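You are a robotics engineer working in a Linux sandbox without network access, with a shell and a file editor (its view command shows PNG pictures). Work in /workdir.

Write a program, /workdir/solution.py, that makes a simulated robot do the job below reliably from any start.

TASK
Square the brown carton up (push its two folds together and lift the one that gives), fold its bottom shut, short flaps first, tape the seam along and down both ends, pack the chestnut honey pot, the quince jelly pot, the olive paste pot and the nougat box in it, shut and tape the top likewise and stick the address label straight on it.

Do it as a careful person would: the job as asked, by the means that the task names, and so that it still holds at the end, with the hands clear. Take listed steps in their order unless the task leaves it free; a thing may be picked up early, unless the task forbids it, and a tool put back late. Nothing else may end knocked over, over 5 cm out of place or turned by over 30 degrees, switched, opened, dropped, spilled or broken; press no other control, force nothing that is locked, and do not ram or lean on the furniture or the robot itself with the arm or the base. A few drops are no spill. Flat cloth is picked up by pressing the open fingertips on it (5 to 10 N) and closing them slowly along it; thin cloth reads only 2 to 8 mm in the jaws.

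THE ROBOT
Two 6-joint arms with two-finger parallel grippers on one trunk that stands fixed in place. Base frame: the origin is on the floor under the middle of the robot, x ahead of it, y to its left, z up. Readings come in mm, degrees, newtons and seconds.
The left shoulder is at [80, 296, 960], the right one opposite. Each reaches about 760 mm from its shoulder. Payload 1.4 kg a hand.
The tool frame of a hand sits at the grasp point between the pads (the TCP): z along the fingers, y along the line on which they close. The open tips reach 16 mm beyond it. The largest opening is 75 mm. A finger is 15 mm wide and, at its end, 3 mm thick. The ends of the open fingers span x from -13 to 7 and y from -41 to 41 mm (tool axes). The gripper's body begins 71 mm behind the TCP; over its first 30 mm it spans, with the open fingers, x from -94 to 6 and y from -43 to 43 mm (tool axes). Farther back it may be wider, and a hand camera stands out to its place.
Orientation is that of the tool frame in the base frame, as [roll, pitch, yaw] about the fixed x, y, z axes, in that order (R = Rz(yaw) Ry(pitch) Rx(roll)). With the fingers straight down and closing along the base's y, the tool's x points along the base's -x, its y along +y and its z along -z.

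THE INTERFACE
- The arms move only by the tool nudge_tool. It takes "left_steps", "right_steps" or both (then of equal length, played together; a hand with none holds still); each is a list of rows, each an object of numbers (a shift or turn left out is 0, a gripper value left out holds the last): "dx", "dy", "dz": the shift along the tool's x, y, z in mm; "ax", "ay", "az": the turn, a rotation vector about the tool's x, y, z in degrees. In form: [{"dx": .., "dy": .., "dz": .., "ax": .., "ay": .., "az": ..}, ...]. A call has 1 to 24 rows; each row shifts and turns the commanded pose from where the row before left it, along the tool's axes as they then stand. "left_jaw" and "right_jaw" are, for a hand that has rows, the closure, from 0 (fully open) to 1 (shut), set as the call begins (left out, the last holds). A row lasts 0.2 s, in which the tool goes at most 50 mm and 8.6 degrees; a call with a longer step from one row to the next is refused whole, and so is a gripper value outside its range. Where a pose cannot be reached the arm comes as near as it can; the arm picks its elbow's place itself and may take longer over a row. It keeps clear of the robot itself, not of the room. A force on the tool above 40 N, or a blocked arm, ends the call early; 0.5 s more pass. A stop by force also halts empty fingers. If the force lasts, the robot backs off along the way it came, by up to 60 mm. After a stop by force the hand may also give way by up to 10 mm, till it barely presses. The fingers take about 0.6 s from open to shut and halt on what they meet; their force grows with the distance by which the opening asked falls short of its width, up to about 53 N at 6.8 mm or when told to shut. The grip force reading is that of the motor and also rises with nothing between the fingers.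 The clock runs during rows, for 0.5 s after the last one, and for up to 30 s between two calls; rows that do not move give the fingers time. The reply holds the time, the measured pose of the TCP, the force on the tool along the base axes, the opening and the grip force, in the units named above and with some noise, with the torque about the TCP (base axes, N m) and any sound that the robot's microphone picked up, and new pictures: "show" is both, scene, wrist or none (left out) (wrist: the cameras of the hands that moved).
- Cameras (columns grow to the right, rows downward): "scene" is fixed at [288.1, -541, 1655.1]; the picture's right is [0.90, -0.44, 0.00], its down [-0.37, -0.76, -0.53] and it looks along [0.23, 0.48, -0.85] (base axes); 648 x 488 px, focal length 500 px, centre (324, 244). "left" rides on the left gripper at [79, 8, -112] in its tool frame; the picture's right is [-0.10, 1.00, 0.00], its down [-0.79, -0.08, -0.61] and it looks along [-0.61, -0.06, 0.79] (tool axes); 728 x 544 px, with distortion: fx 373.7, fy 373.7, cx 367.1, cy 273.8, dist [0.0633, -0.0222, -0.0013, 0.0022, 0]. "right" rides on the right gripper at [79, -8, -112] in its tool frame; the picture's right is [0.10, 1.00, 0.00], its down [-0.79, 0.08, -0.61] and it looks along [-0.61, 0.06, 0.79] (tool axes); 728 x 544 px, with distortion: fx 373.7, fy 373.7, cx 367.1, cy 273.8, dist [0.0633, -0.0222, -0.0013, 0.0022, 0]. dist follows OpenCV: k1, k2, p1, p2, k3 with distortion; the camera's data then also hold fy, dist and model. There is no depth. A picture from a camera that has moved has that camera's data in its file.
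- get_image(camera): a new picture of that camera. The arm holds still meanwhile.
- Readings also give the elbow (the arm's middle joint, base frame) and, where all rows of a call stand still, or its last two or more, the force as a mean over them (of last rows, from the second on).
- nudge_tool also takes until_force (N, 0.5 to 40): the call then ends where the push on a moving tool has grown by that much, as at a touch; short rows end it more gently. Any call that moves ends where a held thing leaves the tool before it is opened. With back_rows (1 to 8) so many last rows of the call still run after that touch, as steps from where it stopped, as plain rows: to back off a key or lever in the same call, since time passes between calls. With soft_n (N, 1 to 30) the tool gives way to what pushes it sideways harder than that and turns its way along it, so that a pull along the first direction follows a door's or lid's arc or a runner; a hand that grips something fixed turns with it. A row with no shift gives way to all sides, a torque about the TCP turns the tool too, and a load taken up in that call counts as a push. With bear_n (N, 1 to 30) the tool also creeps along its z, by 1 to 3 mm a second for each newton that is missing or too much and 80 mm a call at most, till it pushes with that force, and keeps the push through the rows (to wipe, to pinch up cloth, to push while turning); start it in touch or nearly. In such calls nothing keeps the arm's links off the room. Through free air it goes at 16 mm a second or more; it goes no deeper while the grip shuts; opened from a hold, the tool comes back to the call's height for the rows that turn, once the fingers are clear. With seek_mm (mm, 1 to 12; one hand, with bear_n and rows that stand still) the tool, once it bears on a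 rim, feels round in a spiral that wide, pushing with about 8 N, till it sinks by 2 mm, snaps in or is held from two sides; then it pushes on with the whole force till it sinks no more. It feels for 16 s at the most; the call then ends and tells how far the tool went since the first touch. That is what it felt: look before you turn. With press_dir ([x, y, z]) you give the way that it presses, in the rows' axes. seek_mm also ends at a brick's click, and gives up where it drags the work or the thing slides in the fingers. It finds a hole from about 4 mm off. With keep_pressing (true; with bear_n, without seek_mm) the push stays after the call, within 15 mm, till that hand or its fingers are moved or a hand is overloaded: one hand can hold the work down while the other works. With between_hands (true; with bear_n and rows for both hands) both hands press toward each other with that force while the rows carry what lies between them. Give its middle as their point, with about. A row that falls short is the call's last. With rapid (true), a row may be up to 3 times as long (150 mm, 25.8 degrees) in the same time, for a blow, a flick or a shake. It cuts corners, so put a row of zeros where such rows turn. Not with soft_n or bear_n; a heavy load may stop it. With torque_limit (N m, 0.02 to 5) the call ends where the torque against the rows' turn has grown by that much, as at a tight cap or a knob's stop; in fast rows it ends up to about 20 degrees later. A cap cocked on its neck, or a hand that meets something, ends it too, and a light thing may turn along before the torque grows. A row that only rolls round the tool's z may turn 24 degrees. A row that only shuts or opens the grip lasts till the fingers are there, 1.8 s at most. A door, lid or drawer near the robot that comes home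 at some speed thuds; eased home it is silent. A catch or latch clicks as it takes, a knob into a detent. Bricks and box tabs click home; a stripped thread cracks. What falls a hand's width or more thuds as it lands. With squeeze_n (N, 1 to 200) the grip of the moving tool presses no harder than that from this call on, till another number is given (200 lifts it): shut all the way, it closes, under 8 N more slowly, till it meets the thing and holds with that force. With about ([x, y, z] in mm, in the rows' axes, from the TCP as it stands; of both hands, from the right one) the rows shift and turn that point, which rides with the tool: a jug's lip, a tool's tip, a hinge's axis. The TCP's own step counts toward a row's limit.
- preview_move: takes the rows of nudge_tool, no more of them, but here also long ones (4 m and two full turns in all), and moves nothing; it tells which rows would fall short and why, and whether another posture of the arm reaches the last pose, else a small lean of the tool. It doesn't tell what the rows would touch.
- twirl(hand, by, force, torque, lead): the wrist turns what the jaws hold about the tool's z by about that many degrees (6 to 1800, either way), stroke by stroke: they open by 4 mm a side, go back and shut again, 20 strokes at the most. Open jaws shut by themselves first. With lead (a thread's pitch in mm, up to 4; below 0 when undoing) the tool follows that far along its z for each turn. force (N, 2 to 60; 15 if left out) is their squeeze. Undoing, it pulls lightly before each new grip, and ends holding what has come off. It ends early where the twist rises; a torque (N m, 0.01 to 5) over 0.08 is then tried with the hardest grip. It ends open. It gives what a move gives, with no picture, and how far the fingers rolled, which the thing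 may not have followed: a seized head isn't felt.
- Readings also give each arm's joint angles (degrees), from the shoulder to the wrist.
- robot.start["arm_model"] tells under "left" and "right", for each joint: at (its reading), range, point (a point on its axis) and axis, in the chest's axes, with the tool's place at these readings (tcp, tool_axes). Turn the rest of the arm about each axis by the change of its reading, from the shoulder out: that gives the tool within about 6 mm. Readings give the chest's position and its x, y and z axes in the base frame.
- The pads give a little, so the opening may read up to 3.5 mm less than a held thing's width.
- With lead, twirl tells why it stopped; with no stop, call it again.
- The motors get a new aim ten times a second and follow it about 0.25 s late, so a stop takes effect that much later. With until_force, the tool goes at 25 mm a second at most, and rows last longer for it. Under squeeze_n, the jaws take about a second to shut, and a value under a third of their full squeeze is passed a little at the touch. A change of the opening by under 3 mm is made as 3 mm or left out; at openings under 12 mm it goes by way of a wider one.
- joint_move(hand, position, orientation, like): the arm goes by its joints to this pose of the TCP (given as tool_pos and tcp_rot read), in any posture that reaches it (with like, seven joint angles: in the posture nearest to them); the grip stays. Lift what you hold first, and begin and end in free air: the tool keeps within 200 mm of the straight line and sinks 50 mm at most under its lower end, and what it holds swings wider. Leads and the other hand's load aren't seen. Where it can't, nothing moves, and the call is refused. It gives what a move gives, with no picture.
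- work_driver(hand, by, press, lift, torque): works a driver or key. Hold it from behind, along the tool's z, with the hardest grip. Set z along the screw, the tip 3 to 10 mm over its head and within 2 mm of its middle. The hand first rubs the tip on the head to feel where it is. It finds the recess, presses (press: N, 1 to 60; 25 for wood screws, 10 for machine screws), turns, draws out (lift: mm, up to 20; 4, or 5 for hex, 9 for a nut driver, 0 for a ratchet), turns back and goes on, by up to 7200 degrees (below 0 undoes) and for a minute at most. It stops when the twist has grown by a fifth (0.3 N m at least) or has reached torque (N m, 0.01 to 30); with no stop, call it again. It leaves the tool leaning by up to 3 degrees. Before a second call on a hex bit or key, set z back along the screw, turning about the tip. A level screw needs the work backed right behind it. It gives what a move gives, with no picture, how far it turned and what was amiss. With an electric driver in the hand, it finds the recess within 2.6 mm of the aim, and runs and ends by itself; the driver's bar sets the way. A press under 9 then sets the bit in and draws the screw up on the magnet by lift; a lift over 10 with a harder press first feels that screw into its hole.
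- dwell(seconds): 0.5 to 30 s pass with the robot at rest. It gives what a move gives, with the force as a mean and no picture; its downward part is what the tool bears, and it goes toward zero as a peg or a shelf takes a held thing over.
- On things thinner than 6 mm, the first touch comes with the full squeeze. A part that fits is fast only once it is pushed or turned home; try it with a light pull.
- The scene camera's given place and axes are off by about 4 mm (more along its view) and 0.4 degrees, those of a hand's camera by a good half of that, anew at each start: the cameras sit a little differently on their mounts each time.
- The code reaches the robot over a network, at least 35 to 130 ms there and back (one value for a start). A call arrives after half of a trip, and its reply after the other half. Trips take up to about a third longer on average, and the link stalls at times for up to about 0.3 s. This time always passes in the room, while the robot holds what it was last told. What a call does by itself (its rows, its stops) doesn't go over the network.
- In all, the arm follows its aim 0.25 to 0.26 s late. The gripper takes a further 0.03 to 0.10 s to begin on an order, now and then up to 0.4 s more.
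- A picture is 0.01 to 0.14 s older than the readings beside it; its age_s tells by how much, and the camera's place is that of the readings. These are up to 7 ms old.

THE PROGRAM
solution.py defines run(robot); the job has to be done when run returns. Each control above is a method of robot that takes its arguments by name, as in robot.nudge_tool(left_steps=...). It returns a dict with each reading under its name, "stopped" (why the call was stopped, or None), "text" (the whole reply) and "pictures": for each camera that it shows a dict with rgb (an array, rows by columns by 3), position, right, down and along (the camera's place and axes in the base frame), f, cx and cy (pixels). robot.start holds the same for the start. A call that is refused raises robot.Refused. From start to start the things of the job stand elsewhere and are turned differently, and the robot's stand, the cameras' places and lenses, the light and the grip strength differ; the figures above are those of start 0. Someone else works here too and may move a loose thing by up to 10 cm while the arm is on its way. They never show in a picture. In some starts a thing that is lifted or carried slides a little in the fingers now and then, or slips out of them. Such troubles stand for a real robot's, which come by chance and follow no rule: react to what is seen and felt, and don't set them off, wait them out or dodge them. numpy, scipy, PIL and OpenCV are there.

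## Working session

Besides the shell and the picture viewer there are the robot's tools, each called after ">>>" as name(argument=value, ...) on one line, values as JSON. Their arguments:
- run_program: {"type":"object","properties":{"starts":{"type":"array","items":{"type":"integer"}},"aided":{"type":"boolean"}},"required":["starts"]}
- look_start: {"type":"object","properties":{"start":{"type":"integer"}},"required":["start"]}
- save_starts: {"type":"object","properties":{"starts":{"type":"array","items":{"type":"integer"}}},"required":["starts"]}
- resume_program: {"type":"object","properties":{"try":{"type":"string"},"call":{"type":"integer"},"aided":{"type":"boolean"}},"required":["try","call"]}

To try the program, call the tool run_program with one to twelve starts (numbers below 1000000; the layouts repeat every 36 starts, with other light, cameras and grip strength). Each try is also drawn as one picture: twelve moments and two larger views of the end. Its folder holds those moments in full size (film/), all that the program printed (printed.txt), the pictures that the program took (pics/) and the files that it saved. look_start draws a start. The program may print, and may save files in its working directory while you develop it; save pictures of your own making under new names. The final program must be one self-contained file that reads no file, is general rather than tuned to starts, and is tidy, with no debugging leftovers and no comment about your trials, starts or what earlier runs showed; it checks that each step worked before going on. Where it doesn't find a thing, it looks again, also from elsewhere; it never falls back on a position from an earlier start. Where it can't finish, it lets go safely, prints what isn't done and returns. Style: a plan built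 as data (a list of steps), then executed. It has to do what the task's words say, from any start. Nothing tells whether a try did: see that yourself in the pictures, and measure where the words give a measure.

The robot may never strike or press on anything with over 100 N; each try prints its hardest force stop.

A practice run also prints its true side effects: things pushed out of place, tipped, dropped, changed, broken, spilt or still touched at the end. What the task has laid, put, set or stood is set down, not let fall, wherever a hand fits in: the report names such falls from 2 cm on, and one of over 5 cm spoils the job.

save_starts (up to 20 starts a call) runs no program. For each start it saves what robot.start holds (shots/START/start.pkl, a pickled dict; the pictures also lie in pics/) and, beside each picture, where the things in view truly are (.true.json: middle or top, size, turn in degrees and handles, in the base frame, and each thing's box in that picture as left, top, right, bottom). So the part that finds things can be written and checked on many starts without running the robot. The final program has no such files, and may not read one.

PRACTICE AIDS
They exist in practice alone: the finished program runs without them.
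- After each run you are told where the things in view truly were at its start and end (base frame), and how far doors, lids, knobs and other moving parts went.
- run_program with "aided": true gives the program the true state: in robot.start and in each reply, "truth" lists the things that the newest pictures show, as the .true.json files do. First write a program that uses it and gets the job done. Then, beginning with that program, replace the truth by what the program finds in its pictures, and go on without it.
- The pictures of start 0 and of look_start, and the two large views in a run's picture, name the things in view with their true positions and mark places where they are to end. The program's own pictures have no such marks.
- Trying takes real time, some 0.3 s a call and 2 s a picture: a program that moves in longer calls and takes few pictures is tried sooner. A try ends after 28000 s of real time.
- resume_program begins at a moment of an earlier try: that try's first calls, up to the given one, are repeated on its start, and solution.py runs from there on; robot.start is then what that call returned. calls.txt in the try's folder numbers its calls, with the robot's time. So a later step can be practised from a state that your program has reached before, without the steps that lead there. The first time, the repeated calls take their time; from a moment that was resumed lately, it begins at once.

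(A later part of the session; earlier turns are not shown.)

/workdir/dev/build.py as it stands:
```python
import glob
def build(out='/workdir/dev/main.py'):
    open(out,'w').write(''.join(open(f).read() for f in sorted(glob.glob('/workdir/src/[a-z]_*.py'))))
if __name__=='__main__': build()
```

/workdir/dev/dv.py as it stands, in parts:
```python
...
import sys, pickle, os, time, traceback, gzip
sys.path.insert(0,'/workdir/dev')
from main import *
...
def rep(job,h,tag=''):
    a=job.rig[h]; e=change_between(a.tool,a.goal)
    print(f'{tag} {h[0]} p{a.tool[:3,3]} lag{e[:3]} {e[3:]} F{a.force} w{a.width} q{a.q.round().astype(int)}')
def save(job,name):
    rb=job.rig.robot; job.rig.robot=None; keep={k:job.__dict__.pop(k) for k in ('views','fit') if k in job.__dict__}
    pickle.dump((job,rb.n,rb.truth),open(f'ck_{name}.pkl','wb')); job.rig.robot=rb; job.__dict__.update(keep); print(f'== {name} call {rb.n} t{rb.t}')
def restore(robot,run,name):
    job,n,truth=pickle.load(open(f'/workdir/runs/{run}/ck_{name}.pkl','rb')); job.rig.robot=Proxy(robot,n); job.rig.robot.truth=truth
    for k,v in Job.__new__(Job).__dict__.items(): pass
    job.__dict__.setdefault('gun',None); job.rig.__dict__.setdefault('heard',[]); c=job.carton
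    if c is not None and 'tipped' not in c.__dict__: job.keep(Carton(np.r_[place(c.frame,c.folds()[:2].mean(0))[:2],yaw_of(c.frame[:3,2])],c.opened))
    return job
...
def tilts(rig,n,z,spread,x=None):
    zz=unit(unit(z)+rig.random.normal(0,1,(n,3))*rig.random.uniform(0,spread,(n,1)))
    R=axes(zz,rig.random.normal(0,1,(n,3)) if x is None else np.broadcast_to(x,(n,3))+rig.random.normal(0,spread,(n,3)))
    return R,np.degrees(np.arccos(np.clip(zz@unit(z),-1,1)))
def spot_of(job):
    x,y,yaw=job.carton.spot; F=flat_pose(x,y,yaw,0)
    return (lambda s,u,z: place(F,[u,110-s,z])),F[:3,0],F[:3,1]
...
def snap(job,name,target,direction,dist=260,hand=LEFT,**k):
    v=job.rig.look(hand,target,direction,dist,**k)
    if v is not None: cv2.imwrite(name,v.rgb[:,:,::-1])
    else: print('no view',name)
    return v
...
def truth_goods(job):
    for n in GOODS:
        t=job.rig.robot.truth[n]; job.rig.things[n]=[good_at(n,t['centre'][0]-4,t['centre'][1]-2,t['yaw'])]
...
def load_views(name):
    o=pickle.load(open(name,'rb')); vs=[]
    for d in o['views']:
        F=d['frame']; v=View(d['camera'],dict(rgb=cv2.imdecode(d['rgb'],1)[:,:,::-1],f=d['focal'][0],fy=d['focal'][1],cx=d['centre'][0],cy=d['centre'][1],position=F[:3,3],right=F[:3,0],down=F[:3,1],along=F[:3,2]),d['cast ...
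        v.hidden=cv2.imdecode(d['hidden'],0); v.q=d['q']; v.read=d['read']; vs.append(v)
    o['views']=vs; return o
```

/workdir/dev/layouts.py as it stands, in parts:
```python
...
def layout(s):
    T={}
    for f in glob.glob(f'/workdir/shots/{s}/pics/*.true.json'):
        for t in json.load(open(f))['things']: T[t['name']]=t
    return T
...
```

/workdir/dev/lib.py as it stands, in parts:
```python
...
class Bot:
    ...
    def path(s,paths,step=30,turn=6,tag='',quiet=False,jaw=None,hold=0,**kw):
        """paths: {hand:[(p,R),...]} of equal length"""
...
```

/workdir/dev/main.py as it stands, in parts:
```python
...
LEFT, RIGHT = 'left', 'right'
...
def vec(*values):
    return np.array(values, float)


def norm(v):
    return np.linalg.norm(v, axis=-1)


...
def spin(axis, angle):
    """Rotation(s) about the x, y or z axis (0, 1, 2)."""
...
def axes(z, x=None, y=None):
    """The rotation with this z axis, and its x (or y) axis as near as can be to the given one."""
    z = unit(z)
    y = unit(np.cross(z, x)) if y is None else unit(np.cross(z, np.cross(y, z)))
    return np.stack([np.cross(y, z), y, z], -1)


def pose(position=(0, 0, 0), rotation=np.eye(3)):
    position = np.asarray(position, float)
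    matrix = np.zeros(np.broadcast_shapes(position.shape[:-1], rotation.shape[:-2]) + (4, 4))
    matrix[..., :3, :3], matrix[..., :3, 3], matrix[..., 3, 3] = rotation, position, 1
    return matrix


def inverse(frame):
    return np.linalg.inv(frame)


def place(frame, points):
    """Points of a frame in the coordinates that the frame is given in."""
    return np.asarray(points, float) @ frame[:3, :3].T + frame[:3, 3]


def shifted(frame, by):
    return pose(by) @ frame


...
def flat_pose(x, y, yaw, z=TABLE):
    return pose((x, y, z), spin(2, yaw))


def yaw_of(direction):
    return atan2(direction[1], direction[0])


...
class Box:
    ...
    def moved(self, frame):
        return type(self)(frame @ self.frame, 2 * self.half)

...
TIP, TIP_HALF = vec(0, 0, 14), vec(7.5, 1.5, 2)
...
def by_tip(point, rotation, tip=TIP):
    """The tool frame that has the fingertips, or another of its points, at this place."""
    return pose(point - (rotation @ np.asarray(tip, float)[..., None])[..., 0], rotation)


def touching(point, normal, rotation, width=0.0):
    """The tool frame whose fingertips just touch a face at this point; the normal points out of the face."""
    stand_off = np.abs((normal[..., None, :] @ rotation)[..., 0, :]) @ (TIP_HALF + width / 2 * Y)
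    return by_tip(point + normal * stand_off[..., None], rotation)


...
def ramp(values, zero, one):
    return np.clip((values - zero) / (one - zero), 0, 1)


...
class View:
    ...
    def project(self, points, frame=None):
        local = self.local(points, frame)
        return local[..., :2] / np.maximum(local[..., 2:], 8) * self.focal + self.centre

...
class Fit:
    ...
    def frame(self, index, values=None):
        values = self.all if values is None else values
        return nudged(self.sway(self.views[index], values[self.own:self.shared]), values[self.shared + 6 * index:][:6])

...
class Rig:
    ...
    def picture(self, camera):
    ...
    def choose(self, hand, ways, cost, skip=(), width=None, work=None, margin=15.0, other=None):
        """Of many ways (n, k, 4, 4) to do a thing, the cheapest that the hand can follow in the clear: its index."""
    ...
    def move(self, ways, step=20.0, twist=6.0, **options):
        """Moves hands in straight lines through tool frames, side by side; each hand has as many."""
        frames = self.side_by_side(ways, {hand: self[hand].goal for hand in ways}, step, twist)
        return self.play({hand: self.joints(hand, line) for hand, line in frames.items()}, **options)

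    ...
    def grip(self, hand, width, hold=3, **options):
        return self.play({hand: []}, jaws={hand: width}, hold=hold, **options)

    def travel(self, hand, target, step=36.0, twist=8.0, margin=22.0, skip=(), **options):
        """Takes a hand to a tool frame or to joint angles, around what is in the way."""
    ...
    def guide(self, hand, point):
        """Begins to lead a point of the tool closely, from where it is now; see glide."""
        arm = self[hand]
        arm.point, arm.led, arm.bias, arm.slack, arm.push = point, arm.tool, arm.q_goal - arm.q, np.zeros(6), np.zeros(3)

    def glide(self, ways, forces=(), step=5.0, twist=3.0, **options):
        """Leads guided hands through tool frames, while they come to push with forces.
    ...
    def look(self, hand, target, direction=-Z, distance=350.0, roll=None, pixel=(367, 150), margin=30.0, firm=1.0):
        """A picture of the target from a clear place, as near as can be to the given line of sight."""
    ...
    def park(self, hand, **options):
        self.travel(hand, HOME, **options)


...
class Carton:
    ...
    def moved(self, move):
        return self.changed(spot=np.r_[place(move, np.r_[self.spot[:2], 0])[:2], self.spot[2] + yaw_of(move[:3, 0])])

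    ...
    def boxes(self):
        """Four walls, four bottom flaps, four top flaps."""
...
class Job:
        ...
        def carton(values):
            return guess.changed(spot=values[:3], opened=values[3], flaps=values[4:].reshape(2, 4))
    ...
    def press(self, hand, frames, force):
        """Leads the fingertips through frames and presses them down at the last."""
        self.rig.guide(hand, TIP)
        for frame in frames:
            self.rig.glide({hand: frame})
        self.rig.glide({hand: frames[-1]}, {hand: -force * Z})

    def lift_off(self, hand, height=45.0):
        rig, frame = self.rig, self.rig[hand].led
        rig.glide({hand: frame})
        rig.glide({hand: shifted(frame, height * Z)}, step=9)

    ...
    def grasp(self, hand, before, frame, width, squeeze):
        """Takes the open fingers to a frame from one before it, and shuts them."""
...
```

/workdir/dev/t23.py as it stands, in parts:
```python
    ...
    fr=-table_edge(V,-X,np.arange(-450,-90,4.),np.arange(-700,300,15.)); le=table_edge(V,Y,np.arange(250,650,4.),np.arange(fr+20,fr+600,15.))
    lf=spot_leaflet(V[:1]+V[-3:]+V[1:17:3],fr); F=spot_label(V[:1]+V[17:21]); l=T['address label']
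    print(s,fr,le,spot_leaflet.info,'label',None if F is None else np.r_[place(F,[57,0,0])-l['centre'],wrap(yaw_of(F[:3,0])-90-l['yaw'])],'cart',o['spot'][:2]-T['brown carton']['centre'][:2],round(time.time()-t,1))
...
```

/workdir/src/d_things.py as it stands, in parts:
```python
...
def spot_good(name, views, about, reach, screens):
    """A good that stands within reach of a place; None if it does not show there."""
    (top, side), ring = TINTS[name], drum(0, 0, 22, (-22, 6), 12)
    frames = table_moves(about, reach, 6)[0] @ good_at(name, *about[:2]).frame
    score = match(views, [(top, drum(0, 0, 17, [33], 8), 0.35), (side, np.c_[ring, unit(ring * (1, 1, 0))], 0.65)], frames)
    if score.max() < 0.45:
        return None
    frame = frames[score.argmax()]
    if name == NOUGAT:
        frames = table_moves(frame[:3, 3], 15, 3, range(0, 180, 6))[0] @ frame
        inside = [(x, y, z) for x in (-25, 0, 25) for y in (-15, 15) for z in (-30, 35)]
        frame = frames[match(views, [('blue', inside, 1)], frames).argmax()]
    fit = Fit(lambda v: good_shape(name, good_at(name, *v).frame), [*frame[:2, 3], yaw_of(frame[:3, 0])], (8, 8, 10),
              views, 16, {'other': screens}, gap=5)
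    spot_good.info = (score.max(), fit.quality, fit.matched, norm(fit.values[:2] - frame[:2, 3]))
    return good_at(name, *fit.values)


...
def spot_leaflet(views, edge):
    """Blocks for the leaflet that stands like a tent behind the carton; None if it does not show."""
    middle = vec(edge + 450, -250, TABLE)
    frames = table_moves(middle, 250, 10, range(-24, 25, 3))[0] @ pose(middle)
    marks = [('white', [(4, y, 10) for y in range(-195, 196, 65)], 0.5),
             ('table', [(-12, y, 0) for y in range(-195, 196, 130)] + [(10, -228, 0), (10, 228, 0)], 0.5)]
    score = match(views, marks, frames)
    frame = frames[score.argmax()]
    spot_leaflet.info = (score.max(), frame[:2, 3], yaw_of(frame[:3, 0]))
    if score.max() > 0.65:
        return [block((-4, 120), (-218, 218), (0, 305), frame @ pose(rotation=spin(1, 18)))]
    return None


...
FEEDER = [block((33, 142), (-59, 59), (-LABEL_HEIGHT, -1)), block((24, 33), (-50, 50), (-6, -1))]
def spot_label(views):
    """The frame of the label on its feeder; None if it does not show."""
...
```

View /workdir/v/a.png

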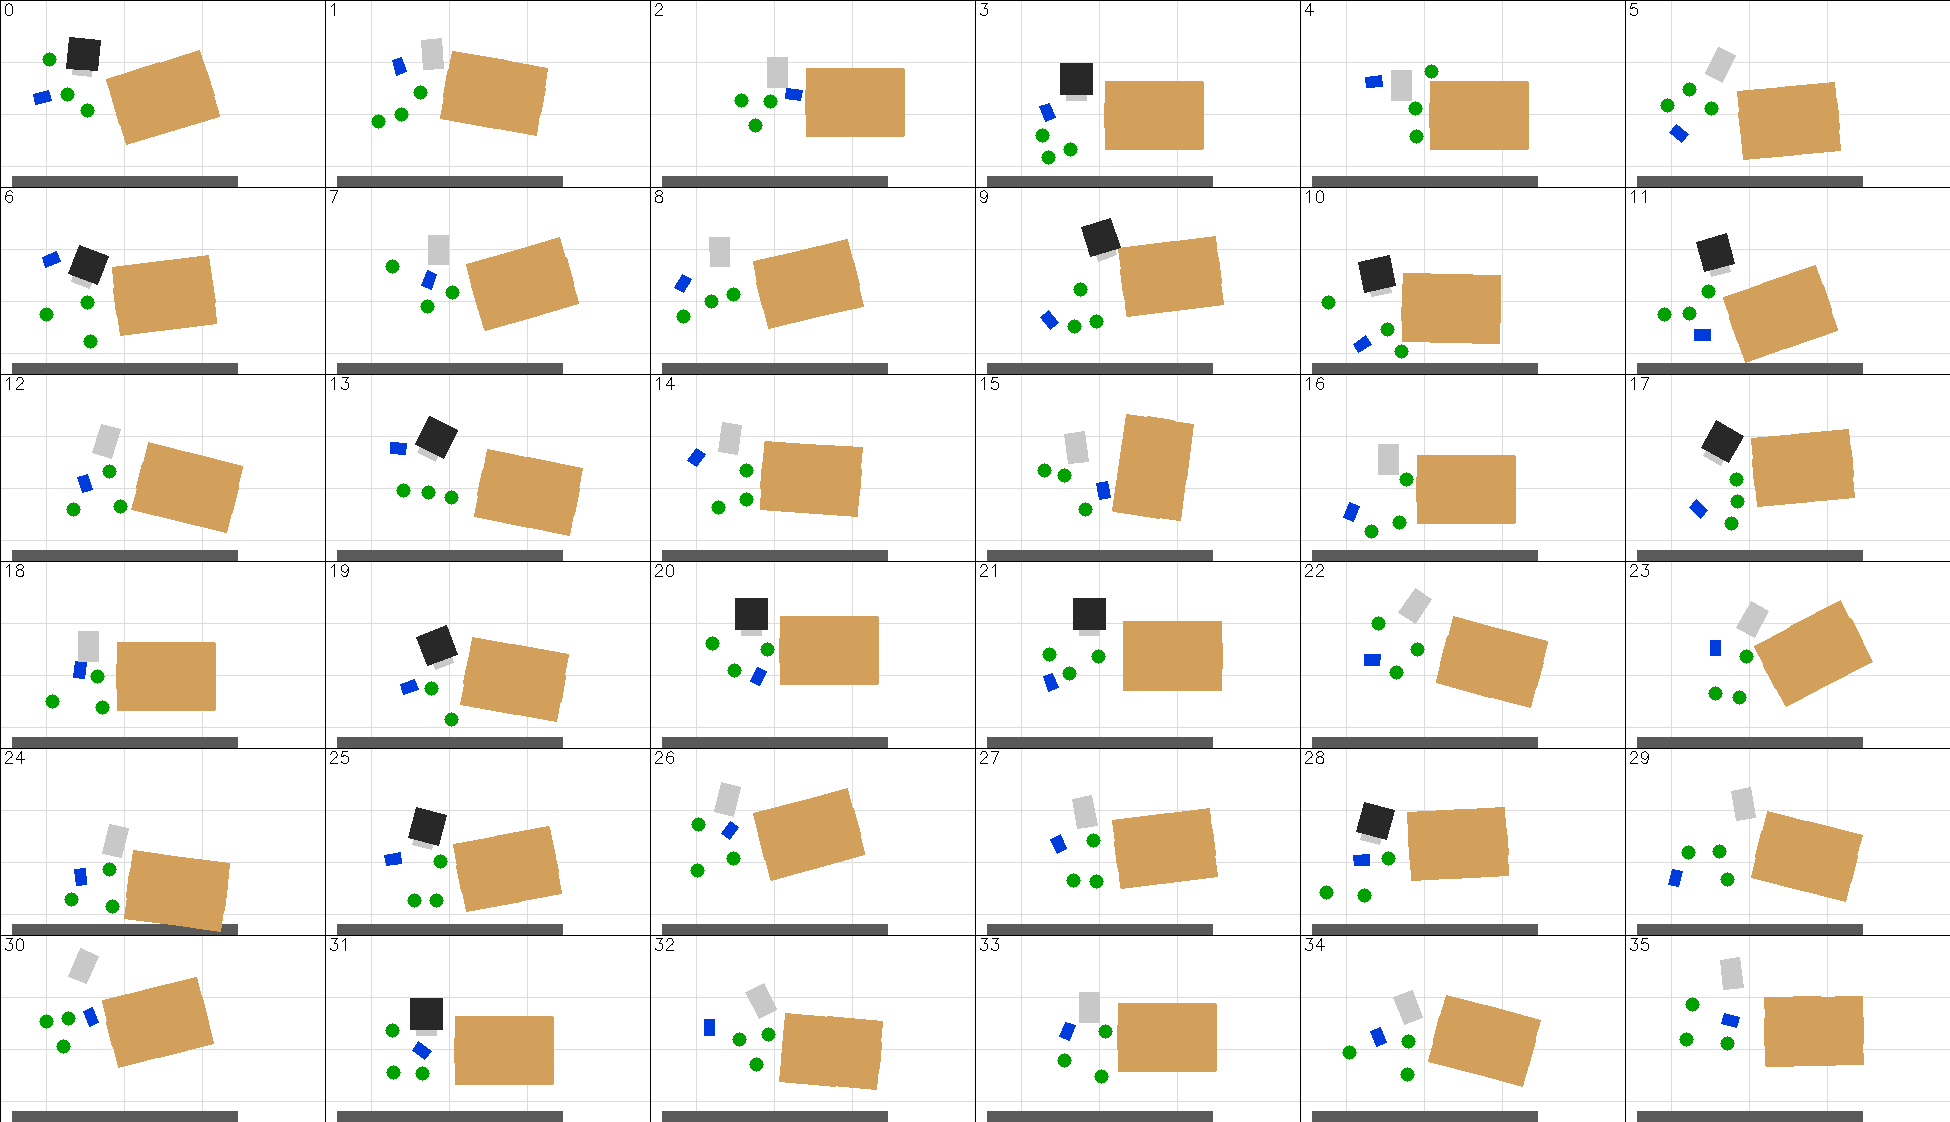

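```bash
cd /workdir && python - <<'E'
p='src/d_things.py'; s=open(p).read()
s=s.replace("    spot_good.info = (score.max(), fit.quality, fit.matched, norm(fit.values[:2] - frame[:2, 3]))\n","").replace("    spot_leaflet.info = (score.max(), frame[:2, 3], yaw_of(frame[:3, 0]))\n","")
open(p,'w').write(s)
E
python dev/build.py
cat > solution.py <<'E'
import sys; sys.path.insert(0,'/workdir/dev')
from dv import *
def lab(job,tag,cams=('scene',)):
    vs=[job.rig.picture(c) for c in cams]; t=job.rig.robot.truth.get('address label',{}); print(tag,job.rig.robot.n,{k:v for k,v in t.items() if k not in('box','name')},job.rig[LEFT].force,job.rig[LEFT].width); return vs
def run(robot):
    job=restore(robot,'073_start9','survey'); rig=job.rig; del rig.things['unknown']; truth_goods(job)
    V=load_views('/workdir/runs/073_start9/views.pkl')['views']; F=spot_label(V[:1]+V[17:21]); rig.things['leaflet']=spot_leaflet(V[:1]+V[-3:],254) or []
    if not robot.start: F=flat_pose(596,45,18,795)
    rig.things['feeder']=[b.moved(F) for b in FEEDER]
    views=[rig.look(LEFT,place(F,(40,0,0)),F[:3,:3]@d,250) for d in (vec(.5,0,-1),vec(1,-.3,-.6))]
    F=spot_label([v for v in views if v]) if robot.start else F; print(F[:3,3],yaw_of(F[:3,0])); job.label=F
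    n=3000; r=rig.random; dip,sw,flip=r.uniform(0,12,n),r.uniform(-45,45,n),r.choice([-1,1],n)
    R=F[:3,:3]@spin(2,sw)@spin(1,dip)@axes(np.tile(X,(n,1)),y=np.outer(flip,Z))
    W=np.stack([by_tip(place(F,(x,0,z)),R) for x,z in ((-25,0),(15,0),(-10,8),(-40,60))],1)
    k=rig.choose(LEFT,W,dip+.3*abs(sw),['feeder'],20); print(rig.chosen,dip[k],sw[k],flip[k]); way=W[k]
    job.grasp(LEFT,way[0],way[1],24,30); rep(job,LEFT); job.label_in_hand=inverse(rig[LEFT].tool)@F
    snap(job,'a.png',place(F,(30,0,0)),vec(.3,1,-.6),280,RIGHT); lab(job,'pinched',(LEFT,)); save(job,'pinched')
    for i,f in enumerate(way[2:]):
        rig.move({LEFT:f},step=5); v=lab(job,'pull',(RIGHT,LEFT)); cv2.imwrite(f'b{i}.png',np.hstack([w.rgb[:,:,::-1] for w in v]))
    save(job,'pulled')
E
python dev/dry.py 2>&1 | tail -12; python -c "
import sys; sys.path.insert(0,'dev')
from layouts import *
print(layout(9)['address label'])"
```

```text
[596.  45. 795.] 18.0
[32.6 15.  12.8] 8.508121097546518 -8.974644101094697 1
pinched 65 {'centre': [621.0, -12.0, 795.0], 'size': [76.0, 114.0, 0.0], 'yaw': -72.0, 'tilt': 0, 'foot_top_z': [794.0, 796.0]} [0 0 0] 0.0
== pinched call 65 t0
pull 68 {'centre': [621.0, -12.0, 795.0], 'size': [76.0, 114.0, 0.0], 'yaw': -72.0, 'tilt': 0, 'foot_top_z': [794.0, 796.0]} [0 0 0] 0.0
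pull 71 {'centre': [621.0, -12.0, 795.0], 'size': [76.0, 114.0, 0.0], 'yaw': -72.0, 'tilt': 0, 'foot_top_z': [794.0, 796.0]} [0 0 0] 0.0
== pulled call 71 t0
DRY OK 1.1
{'name': 'address label', 'centre': [621.0, -12.0, 795.0], 'size': [76.0, 114.0, 0.0], 'yaw': -72.0, 'tilt': 0, 'foot_top_z': [794.0, 796.0], 'box': [280, 338, 383, 407]}
```

```bash
cd /workdir && sed -i 's/flat_pose(596,45,18,795)/flat_pose(563,-33,18,795)/' solution.py && python dev/dry.py 2>&1 | head -4
```

```text
[563. -33. 795.] 18.0
[16.6 18.4 11.3] 0.14564072515013748 -1.3191665142878364 1
pinched 65 {'centre': [621.0, -12.0, 795.0], 'size': [76.0, 114.0, 0.0], 'yaw': -72.0, 'tilt': 0, 'foot_top_z': [794.0, 796.0]} [0 0 0] 0.0
== pinched call 65 t0
```

>>> resume_program(try="073_start9", call=55, aided=true)

```text
start 9: the program ran to its end; ended at 130 s after 18 calls; force stops 0; side effects: pk label is still touched; picture: runs/074_start9/film.png
truly, at the start (base frame, mm): brown carton middle [485.0, -195.0, 722.0], turned -83.0 degrees; chestnut honey pot middle [324.0, 11.0, 753.0], turned 106.0 degrees; brown carton inside top [441.0, -201.0, 803.0], turned -83.0 degrees; quince jelly pot middle [305.0, 96.0, 753.0], turned 115.0 degrees; olive paste pot middle [445.0, 73.0, 753.0], turned 173.0 degrees; nougat box middle [329.0, 194.0, 755.0], turned 40.0 degrees; address label middle [621.0, -12.0, 795.0], turned -72.0 degrees; brown carton left bottom flap middle [395.0, -177.0, 728.0], turned to 0.0 degrees (shut 90.0, open 0.0); brown carton front bottom flap middle [395.0, -207.0, 722.0], turned to 0.0 degrees (shut 90.0, open 0.0); brown carton left wall middle [481.0, -166.0, 728.0], turned to 2.0 degrees (shut 90.0, open 0.0); brown carton back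 bottom flap middle [416.0, -366.0, 731.0], turned to 0.0 degrees (shut 90.0, open 0.0); brown carton left top flap middle [568.0, -154.0, 728.0], turned to 0.0 degrees (shut 90.0, open 0.0); brown carton right bottom flap middle [423.0, -395.0, 725.0], turned to -0.0 degrees (shut 90.0, open 0.0); brown carton back wall middle [506.0, -354.0, 731.0], turned to 178.0 degrees (shut 90.0, open 0.0); label feeder middle [646.0, -4.0, 757.0], turned -72.0 degrees; brown carton front top flap middle [576.0, -184.0, 722.0], turned to 0.0 degrees (shut 90.0, open 0.0)
truly, at the end (base frame, mm): brown carton middle [485.0, -195.0, 722.0], turned -83.0 degrees; chestnut honey pot middle [324.0, 11.0, 753.0], turned 106.0 degrees; brown carton inside top [441.0, -201.0, 803.0], turned -83.0 degrees; olive paste pot middle [445.0, 73.0, 753.0], turned 173.0 degrees; nougat box middle [329.0, 194.0, 755.0], turned 40.0 degrees; address label middle [569.0, -28.0, 841.0], turned -71.0 degrees; label feeder middle [646.0, -4.0, 757.0], turned -72.0 degrees; brown carton left top flap middle [568.0, -154.0, 728.0], turned to 0.0 degrees (shut 90.0, open 0.0); brown carton left wall middle [481.0, -166.0, 728.0], turned to 2.0 degrees (shut 90.0, open 0.0); brown carton front top flap middle [576.0, -184.0, 722.0], turned to 0.0 degrees (shut 90.0, open 0.0); brown carton left bottom flap middle [395.0, -177.0, 728.0], turned to 0.0 degrees (shut 90.0, open 0.0); brown carton front bottom flap middle [395.0, -207.0, 722.0], turned to 0.0 degrees (shut 90.0, open 0.0); brown carton back top flap middle [597.0, -342.0, 731.0], turned to 0.0 degrees (shut 90.0, open 0.0); brown carton back wall middle [506.0, -354.0, 731.0], turned to 178.0 degrees (shut 90.0, open 0.0); brown carton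 right top flap middle [597.0, -372.0, 725.0], turned to -0.0 degrees (shut 90.0, open 0.0); brown carton back bottom flap middle [416.0, -366.0, 731.0], turned to 0.0 degrees (shut 90.0, open 0.0)
truly, parts that move: brown carton left bottom flap turns from 90 (shut) to 0 (open) degrees: 0 at the start, 0 to 0 on the way, 0 at the end; brown carton front bottom flap turns from 90 (shut) to 0 (open) degrees: 0 at the start, 0 to 0 on the way, 0 at the end; brown carton left wall turns from 90 (shut) to 0 (open) degrees: 2 at the start, 2 to 2 on the way, 2 at the end; brown carton back bottom flap turns from 90 (shut) to 0 (open) degrees: 0 at the start, 0 to 0 on the way, 0 at the end; brown carton left top flap turns from 90 (shut) to 0 (open) degrees: 0 at the start, 0 to 0 on the way, 0 at the end; brown carton right bottom flap turns from 90 (shut) to 0 (open) degrees: -0 at the start, -0 to -0 on the way, -0 at the end; brown carton back wall turns from 90 (shut) to 0 (open) degrees: 178 at the start, 178 to 178 on the way, 178 at the end; brown carton front top flap turns from 90 (shut) to 0 (open) degrees: 0 at the start, 0 to 0 on the way, 0 at the end
[565.7 -34.3 794.5] 17.255330116017713
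[17.5 16.8 10.8] 0.14564072515013748 -1.3191665142878364 1
 l p[566.8 -33.7 792.2] lag[ 0.2 -0.4 -1. ] [ 0.1  0.3 -0.3] F[ 0.1 -1.6  0.9] w0.2 q[ 49  91  53 -51 155 -88]
pinched 67 {'centre': [621.0, -12.0, 796.0], 'size': [76.0, 114.0, 0.0], 'yaw': -72.0, 'tilt': 0, 'foot_top_z': [795.0, 796.0]} [ 0.5 -1.3  1.1] 0.2
== pinched call 67 t124.9
pull 70 {'centre': [601.0, -18.0, 797.0], 'size': [76.0, 114.0, 0.0], 'yaw': -71.0, 'tilt': 4, 'foot_top_z': [795.0, 800.0]} [ 4.5 -2.1 -2.2] 0.2
pull 73 {'centre': [569.0, -28.0, 841.0], 'size': [76.0, 114.0, 0.0], 'yaw': -71.0, 'tilt': 17, 'foot_top_z': [827.0, 854.0]} [ 2.5 -4.2 -3.8] 0.2
== pulled call 73 t130.3
```

```bash
cd /workdir/runs/074_start9 && python -c "
import cv2,numpy as np
cv2.imwrite('/workdir/v/a.png',np.vstack([cv2.imread('b0.png'),cv2.imread('b1.png')]))"
```

```text
(no output)
```

View /workdir/v/a.png

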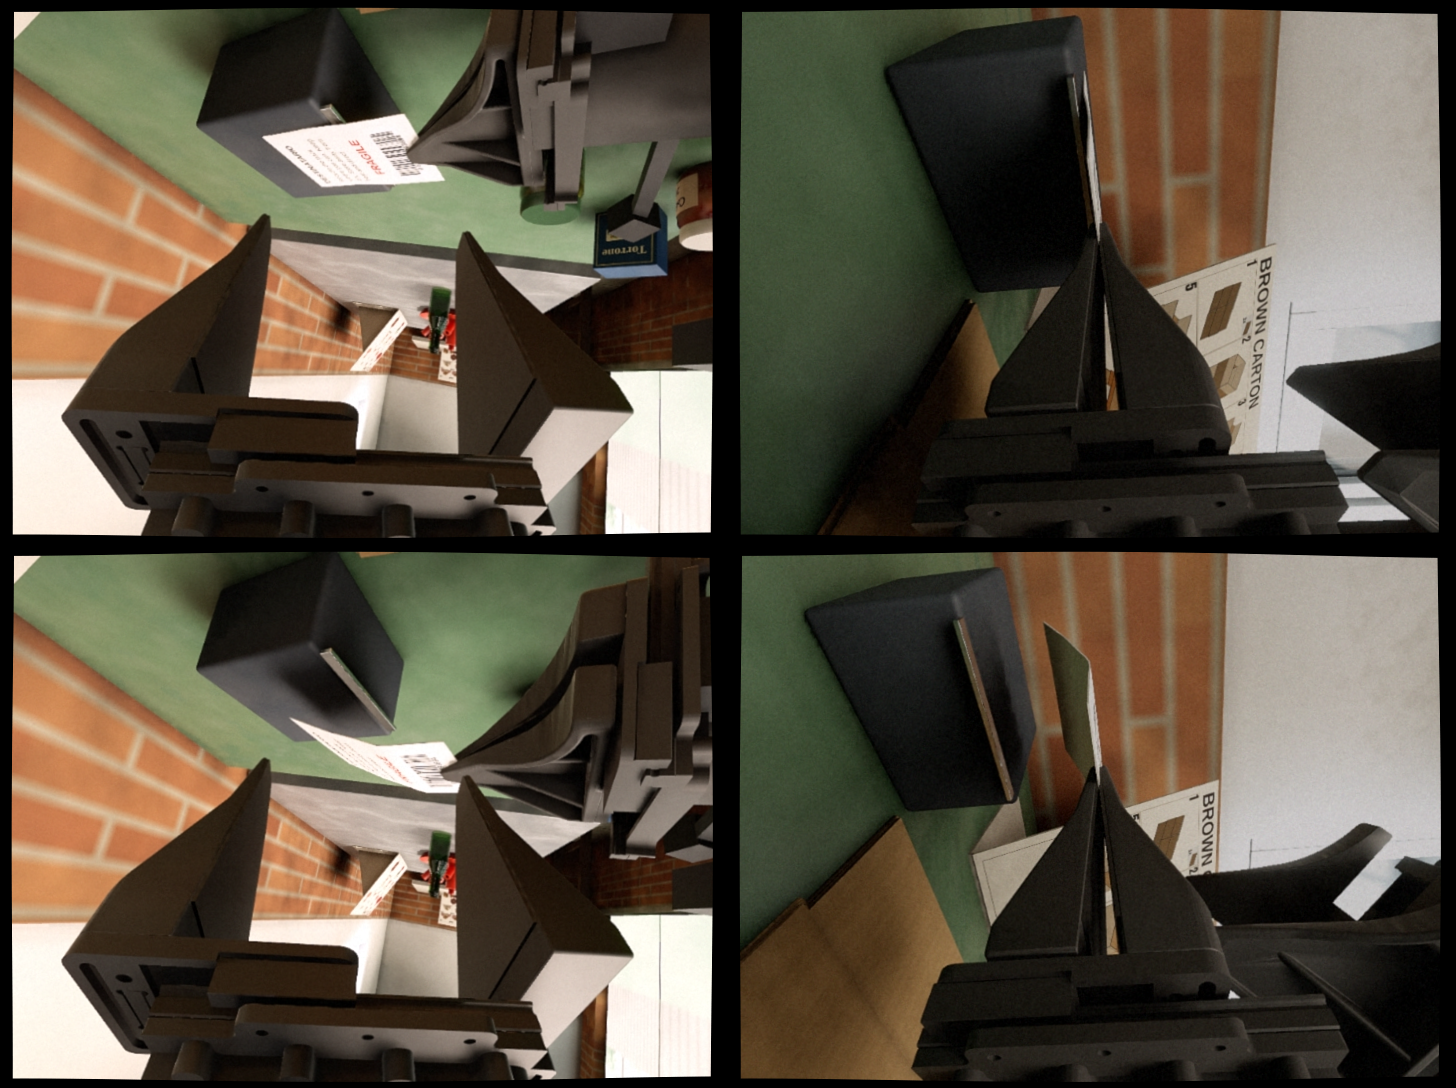

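```bash
cd /workdir/dev && python -c "
from dv import *
v=load_views('/workdir/runs/073_start24/views.pkl')['views'][21]
cv2.imwrite('/workdir/v/a.png',cv2.resize(v.rgb[:400,100:660,::-1],None,fx=1.8,fy=1.8,interpolation=cv2.INTER_CUBIC))"
```

```text
(no output)
```

View /workdir/v/a.png

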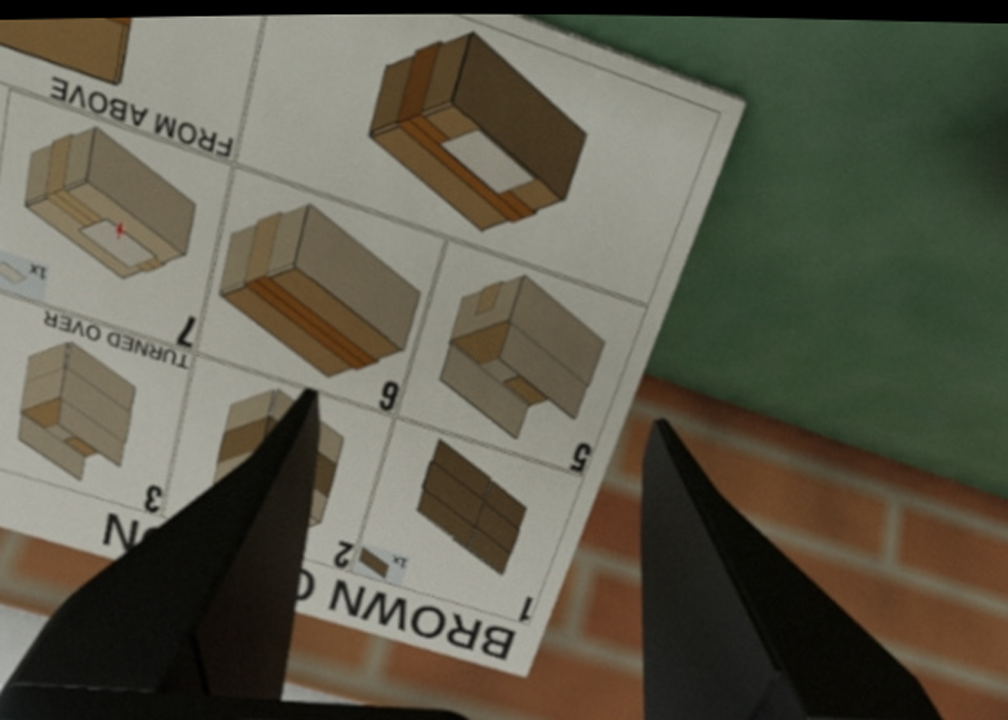

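```bash
cd /workdir && cat > solution.py <<'E'
import sys; sys.path.insert(0,'/workdir/dev')
from dv import *
IM=[]
def lab(job,tag,cam=RIGHT):
    v=job.rig.picture(cam); t=job.rig.robot.truth.get('address label',{}); print(tag,job.rig.robot.n,[t[k] for k in('centre','yaw','tilt','foot_top_z')],job.rig[LEFT].force,place(job.rig[LEFT].tool,TIP))
    c=np.clip(v.project(np.array(t['centre'])),(160,120),(480,360)).astype(int); IM.append(v.rgb[c[1]-120:c[1]+120,c[0]-160:c[0]+160,::-1]); ims=IM+[IM[0]*0]*(-len(IM)%4); cv2.imwrite('a.png',np.vstack([np.hstack(ims[i:i+4]) for i in range(0,len(ims),4)]))
def run(robot):
    job=restore(robot,'074_start9','pulled'); rig=job.rig; P,t,l=spot_of(job); H=job.label_in_hand
    G=pose(P(20,-60,730),axes(Z,-l)); print('goal',place(G,(57,0,0)),yaw_of(-l)-90); th=38
    def at(h):
        x=115-np.sqrt((96+3*ramp(h,14,50))**2-min(h,75)**2)
        return G@pose((x,0,h),spin(1,th))@pose((-15,0,0))@inverse(H)
    rig.travel(LEFT,at(100),step=25,twist=6); rig.look(RIGHT,place(G,(57,0,20)),t+l*.6-Z*.6,260); rig.guide(LEFT,TIP)
    for h in (95,75,60,45,30,20,13):
        rig.glide({LEFT:at(h)}); lab(job,str(h))
    save(job,'laid')
    rig.grip(LEFT,10,hold=5); lab(job,'open')
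    for b in (10,20,40):
        rig.glide({LEFT:at(13)@pose(-b*Z)}); lab(job,'back')
    save(job,'off')
E
python dev/dry.py 2>&1 | tail -22
```

```text
60 82 [[569.0, -28.0, 841.0], -71.0, 17, [827.0, 854.0]] [0 0 0] [ 417.2 -150.5  788. ]
45 84 [[569.0, -28.0, 841.0], -71.0, 17, [827.0, 854.0]] [0 0 0] [ 416.1 -141.6  773. ]
30 86 [[569.0, -28.0, 841.0], -71.0, 17, [827.0, 854.0]] [0 0 0] [ 415.5 -136.8  758. ]
20 88 [[569.0, -28.0, 841.0], -71.0, 17, [827.0, 854.0]] [0 0 0] [ 415.2 -135.   748. ]
13 90 [[569.0, -28.0, 841.0], -71.0, 17, [827.0, 854.0]] [0 0 0] [ 415.1 -134.2  741. ]
== laid call 90 t0
open 92 [[569.0, -28.0, 841.0], -71.0, 17, [827.0, 854.0]] [0 0 0] [ 415.1 -134.2  741. ]
back 94 [[569.0, -28.0, 841.0], -71.0, 17, [827.0, 854.0]] [0 0 0] [ 414.4 -126.4  747.2]
back 96 [[569.0, -28.0, 841.0], -71.0, 17, [827.0, 854.0]] [0 0 0] [ 413.7 -118.6  753.4]
Traceback (most recent call last):
  File "/workdir/dev/dry.py", line 38, in <module>
    import solution; t=time.time(); solution.run(fake); print('DRY OK',round(time.time()-t,1))
                                    ~~~~~~~~~~~~^^^^^^
  File "/workdir/solution.py", line 19, in run
    rig.glide({LEFT:at(13)@pose(-b*Z)}); lab(job,'back')
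    ~~~~~~~~~^^^^^^^^^^^^^^^^^^^^^^^^^^
  File "/workdir/dev/main.py", line 851, in glide
    arm, line = self[hand], self.joints(hand, np.concatenate([[self[hand].led], frames]))
                            ~~~~~~~~~~~^^^^^^^^^^^^^^^^^^^^^^^^^^^^^^^^^^^^^^^^^^^^^^^^^^
  File "/workdir/dev/main.py", line 798, in joints
    raise Trouble(f'the {hand} hand does not reach {frames[room.argmin()][:3, 3].round()}')
main.Trouble: the left hand does not reach [411. -92. 774.]
```

```bash
cd /workdir && sed -i 's/G=pose(P(20,-60,730),axes(Z,-l))/l=SEAM; G=pose(P(25,-40,730),axes(Z,-l))/' solution.py && python dev/dry.py 2>&1 | tail -2
```

```text
== off call 98 t0
DRY OK 0.9
```

>>> resume_program(try="074_start9", call=73, aided=true)

```text
start 9: the program ran to its end; ended at 156 s after 25 calls; force stops 0; side effects: pk label is still touched; picture: runs/075_start9/film.png
truly, at the start (base frame, mm): brown carton middle [485.0, -195.0, 722.0], turned -83.0 degrees; chestnut honey pot middle [324.0, 11.0, 753.0], turned 106.0 degrees; brown carton inside top [441.0, -201.0, 803.0], turned -83.0 degrees; quince jelly pot middle [305.0, 96.0, 753.0], turned 115.0 degrees; olive paste pot middle [445.0, 73.0, 753.0], turned 173.0 degrees; nougat box middle [329.0, 194.0, 755.0], turned 40.0 degrees; address label middle [621.0, -12.0, 795.0], turned -72.0 degrees; brown carton left bottom flap middle [395.0, -177.0, 728.0], turned to 0.0 degrees (shut 90.0, open 0.0); brown carton front bottom flap middle [395.0, -207.0, 722.0], turned to 0.0 degrees (shut 90.0, open 0.0); brown carton left wall middle [481.0, -166.0, 728.0], turned to 2.0 degrees (shut 90.0, open 0.0); brown carton back bottom flap middle [416.0, -366.0, 731.0], turned to 0.0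 degrees (shut 90.0, open 0.0); brown carton left top flap middle [568.0, -154.0, 728.0], turned to 0.0 degrees (shut 90.0, open 0.0); brown carton right bottom flap middle [423.0, -395.0, 725.0], turned to -0.0 degrees (shut 90.0, open 0.0); brown carton back wall middle [506.0, -354.0, 731.0], turned to 178.0 degrees (shut 90.0, open 0.0); label feeder middle [646.0, -4.0, 757.0], turned -72.0 degrees; brown carton front top flap middle [576.0, -184.0, 722.0], turned to 0.0 degrees (shut 90.0, open 0.0)
truly, at the end (base frame, mm): brown carton middle [462.0, -151.0, 727.0], turned -80.0 degrees; chestnut honey pot middle [324.0, 11.0, 753.0], turned 106.0 degrees; brown carton inside top [418.0, -162.0, 809.0], turned -80.0 degrees; quince jelly pot middle [305.0, 96.0, 753.0], turned 115.0 degrees; olive paste pot middle [445.0, 73.0, 753.0], turned 173.0 degrees; address label middle [446.0, -132.0, 755.0], turned -144.0 degrees; brown carton left wall middle [456.0, -121.0, 735.0], turned to 2.0 degrees (shut 90.0, open 0.0); brown carton left bottom flap middle [370.0, -137.0, 736.0], turned to -0.5 degrees (shut 90.0, open 0.0); brown carton front bottom flap middle [372.0, -167.0, 728.0], turned to 0.9 degrees (shut 90.0, open 0.0); brown carton left top flap middle [542.0, -106.0, 735.0], turned to 0.0 degrees (shut 90.0, open 0.0); brown carton back bottom flap middle [400.0, -325.0, 731.0], turned to -0.5 degrees (shut 90.0, open 0.0); brown carton front top flap middle [552.0, -134.0, 727.0], turned to 0.0 degrees (shut 90.0, open 0.0); brown carton back wall middle [490.0, -308.0, 730.0], turned to 178.0 degrees (shut 90.0, open 0.0); brown carton right bottom flap middle [410.0, -353.0, 723.0], turned to 0.8 degrees (shut 90.0, open 0.0); brown carton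 right wall middle [496.0, -338.0, 722.0], turned to 2.0 degrees (shut 90.0, open 0.0); brown carton back top flap middle [580.0, -292.0, 730.0], turned to 0.0 degrees (shut 90.0, open 0.0)
truly, parts that move: brown carton left bottom flap turns from 90 (shut) to 0 (open) degrees: 0 at the start, -0.5 to 0 on the way, -0.5 at the end; brown carton front bottom flap turns from 90 (shut) to 0 (open) degrees: 0 at the start, 0 to 0.9 on the way, 0.9 at the end; brown carton left wall turns from 90 (shut) to 0 (open) degrees: 2 at the start, 2 to 2 on the way, 2 at the end; brown carton back bottom flap turns from 90 (shut) to 0 (open) degrees: 0 at the start, -0.5 to 0 on the way, -0.5 at the end; brown carton left top flap turns from 90 (shut) to 0 (open) degrees: 0 at the start, 0 to 0 on the way, 0 at the end; brown carton right bottom flap turns from 90 (shut) to 0 (open) degrees: -0 at the start, -0 to 0.8 on the way, 0.8 at the end; brown carton back wall turns from 90 (shut) to 0 (open) degrees: 178 at the start, 178 to 178 on the way, 178 at the end; brown carton front top flap turns from 90 (shut) to 0 (open) degrees: 0 at the start, 0 to 0 on the way, 0 at the end
goal [ 463.6 -166.7  730. ] -148.00000000000003
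95 78 [[473.0, -184.0, 795.0], -147.0, 49, [753.0, 837.0]] [-2.1  2.4 -0.2] [ 459.7 -161.9  826.2]
75 80 [[473.0, -182.0, 775.0], -147.0, 49, [733.0, 817.0]] [-0.5  0.5  3.1] [ 458.2 -160.3  805.5]
60 82 [[470.0, -176.0, 766.0], -147.0, 36, [732.0, 799.0]] [-1.  -0.3  2.3] [ 451.7 -148.   787.6]
45 84 [[468.0, -172.0, 759.0], -147.0, 28, [732.0, 786.0]] [-0.1 -0.1  2.3] [ 447.8 -140.4  774. ]
30 86 [[465.0, -169.0, 750.0], -146.0, 17, [731.0, 768.0]] [-1.6  0.8  2.5] [ 444.4 -136.5  756.7]
20 88 [[465.0, -169.0, 746.0], -146.0, 7, [731.0, 760.0]] [-0.9  1.4  1.7] [ 443.4 -135.1  748.9]
13 90 [[465.0, -170.0, 742.0], -146.0, 2, [730.0, 754.0]] [-3.2  3.2  3.8] [ 444.4 -136.4  743.1]
== laid call 90 t149.4
open 92 [[464.0, -169.0, 740.0], -146.0, 2, [729.0, 751.0]] [-1.2  0.9  2.1] [ 444.2 -136.6  743.3]
back 94 [[458.0, -159.0, 740.0], -145.0, 2, [729.0, 751.0]] [ 2.1 -3.4 -2.7] [ 437.6 -127.1  744.1]
back 96 [[455.0, -152.0, 746.0], -145.0, 1, [733.0, 758.0]] [ 3.2 -2.6 -3. ] [ 434.9 -121.2  751.7]
back 98 [[446.0, -132.0, 755.0], -144.0, 0, [737.0, 774.0]] [ 2.5 -2.  -4.4] [ 426.9 -104.3  764.3]
== off call 98 t155.5
```

```bash
cd /workdir && cat runs/075_start9/printed.txt
```

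```text
goal [ 463.6 -166.7  730. ] -148.00000000000003
95 78 [[473.0, -184.0, 795.0], -147.0, 49, [753.0, 837.0]] [-2.1  2.4 -0.2] [ 459.7 -161.9  826.2]
75 80 [[473.0, -182.0, 775.0], -147.0, 49, [733.0, 817.0]] [-0.5  0.5  3.1] [ 458.2 -160.3  805.5]
60 82 [[470.0, -176.0, 766.0], -147.0, 36, [732.0, 799.0]] [-1.  -0.3  2.3] [ 451.7 -148.   787.6]
45 84 [[468.0, -172.0, 759.0], -147.0, 28, [732.0, 786.0]] [-0.1 -0.1  2.3] [ 447.8 -140.4  774. ]
30 86 [[465.0, -169.0, 750.0], -146.0, 17, [731.0, 768.0]] [-1.6  0.8  2.5] [ 444.4 -136.5  756.7]
20 88 [[465.0, -169.0, 746.0], -146.0, 7, [731.0, 760.0]] [-0.9  1.4  1.7] [ 443.4 -135.1  748.9]
13 90 [[465.0, -170.0, 742.0], -146.0, 2, [730.0, 754.0]] [-3.2  3.2  3.8] [ 444.4 -136.4  743.1]
== laid call 90 t149.4
open 92 [[464.0, -169.0, 740.0], -146.0, 2, [729.0, 751.0]] [-1.2  0.9  2.1] [ 444.2 -136.6  743.3]
back 94 [[458.0, -159.0, 740.0], -145.0, 2, [729.0, 751.0]] [ 2.1 -3.4 -2.7] [ 437.6 -127.1  744.1]
back 96 [[455.0, -152.0, 746.0], -145.0, 1, [733.0, 758.0]] [ 3.2 -2.6 -3. ] [ 434.9 -121.2  751.7]
back 98 [[446.0, -132.0, 755.0], -144.0, 0, [737.0, 774.0]] [ 2.5 -2.  -4.4] [ 426.9 -104.3  764.3]
== off call 98 t155.5
```

View /workdir/runs/075_start9/a.png

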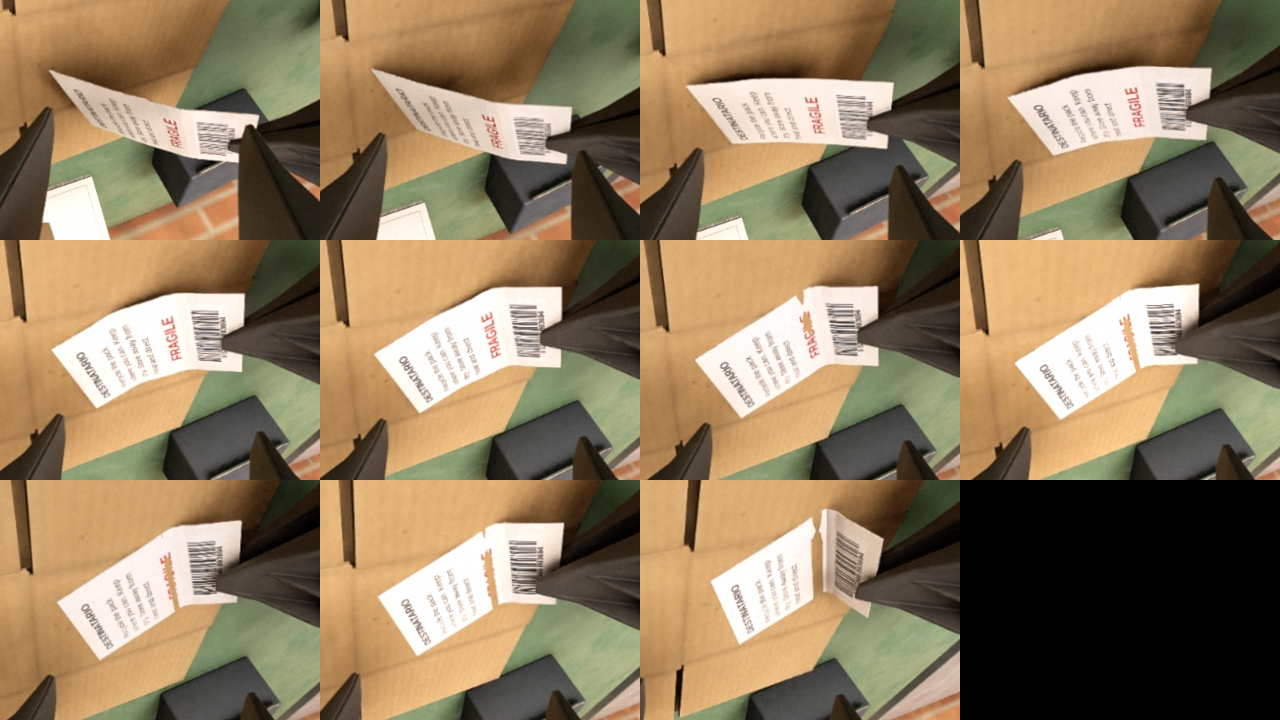

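```bash
cd /workdir && python - <<'E'
s=open('solution.py').read()
s=s[:s.index('def run')]+'''def run(robot):
    job=restore(robot,'075_start9','laid'); rig=job.rig; P,t,l=spot_of(job); H=job.label_in_hand
    G=pose(P(25,-40,731),axes(Z,-SEAM)); F=shifted(rig[LEFT].led,4*Z); rig.glide({LEFT:F})
    R,c=tilts(rig,3000,-Z,.7); W=np.stack([touching(place(G,(x,0,h)),Z,R) for x,h in ((95,40),(95,0),(62,0))],1)
    way=W[rig.choose(RIGHT,W,c,['carton'],0,job.carton.boxes())]; print(rig.chosen,way[0,:3,2])
    rig.travel(RIGHT,way[0],jaws={RIGHT:0},margin=15); job.press(RIGHT,way[:2],8); lab(job,'press')
    rig.glide({RIGHT:way[2]},{RIGHT:-8*Z}); lab(job,'wipe')
    rig.grip(LEFT,10,hold=5); lab(job,'open')
    for b in (8,16,24,36,50):
        rig.glide({LEFT:shifted(F,b*SEAM)}); lab(job,'back')
    rig.park(LEFT); rig.look(LEFT,place(G,(40,0,0)),X-Z*.7,260); lab(job,'free',LEFT)
    for x in (35,10): rig.glide({RIGHT:shifted(way[2],(62-x)*SEAM)},{RIGHT:-6*Z}); lab(job,'wipe',LEFT)
    job.lift_off(RIGHT); lab(job,'off',LEFT); rig.park(RIGHT)
'''
open('solution.py','w').write(s)
E
python dev/dry.py 2>&1 | tail -32 | cut -c1-150 | grep -v '^back'
```

```text
[31.2 20.   0. ] [ 0.  0. -1.]
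press 96 [[465.0, -170.0, 742.0], -146.0, 2, [730.0, 754.0]] [0 0 0] [ 443.1 -131.3  742.8]
wipe 98 [[465.0, -170.0, 742.0], -146.0, 2, [730.0, 754.0]] [0 0 0] [ 443.1 -131.3  742.8]
open 100 [[465.0, -170.0, 742.0], -146.0, 2, [730.0, 754.0]] [0 0 0] [ 443.1 -131.3  742.8]
free 114 [[465.0, -170.0, 742.0], -146.0, 2, [730.0, 754.0]] [0 0 0] [ 371.2 -129.6  815.7]
wipe 116 [[465.0, -170.0, 742.0], -146.0, 2, [730.0, 754.0]] [0 0 0] [ 371.2 -129.6  815.7]
wipe 118 [[465.0, -170.0, 742.0], -146.0, 2, [730.0, 754.0]] [0 0 0] [ 371.2 -129.6  815.7]
off 121 [[465.0, -170.0, 742.0], -146.0, 2, [730.0, 754.0]] [0 0 0] [ 371.2 -129.6  815.7]
DRY OK 1.0
```

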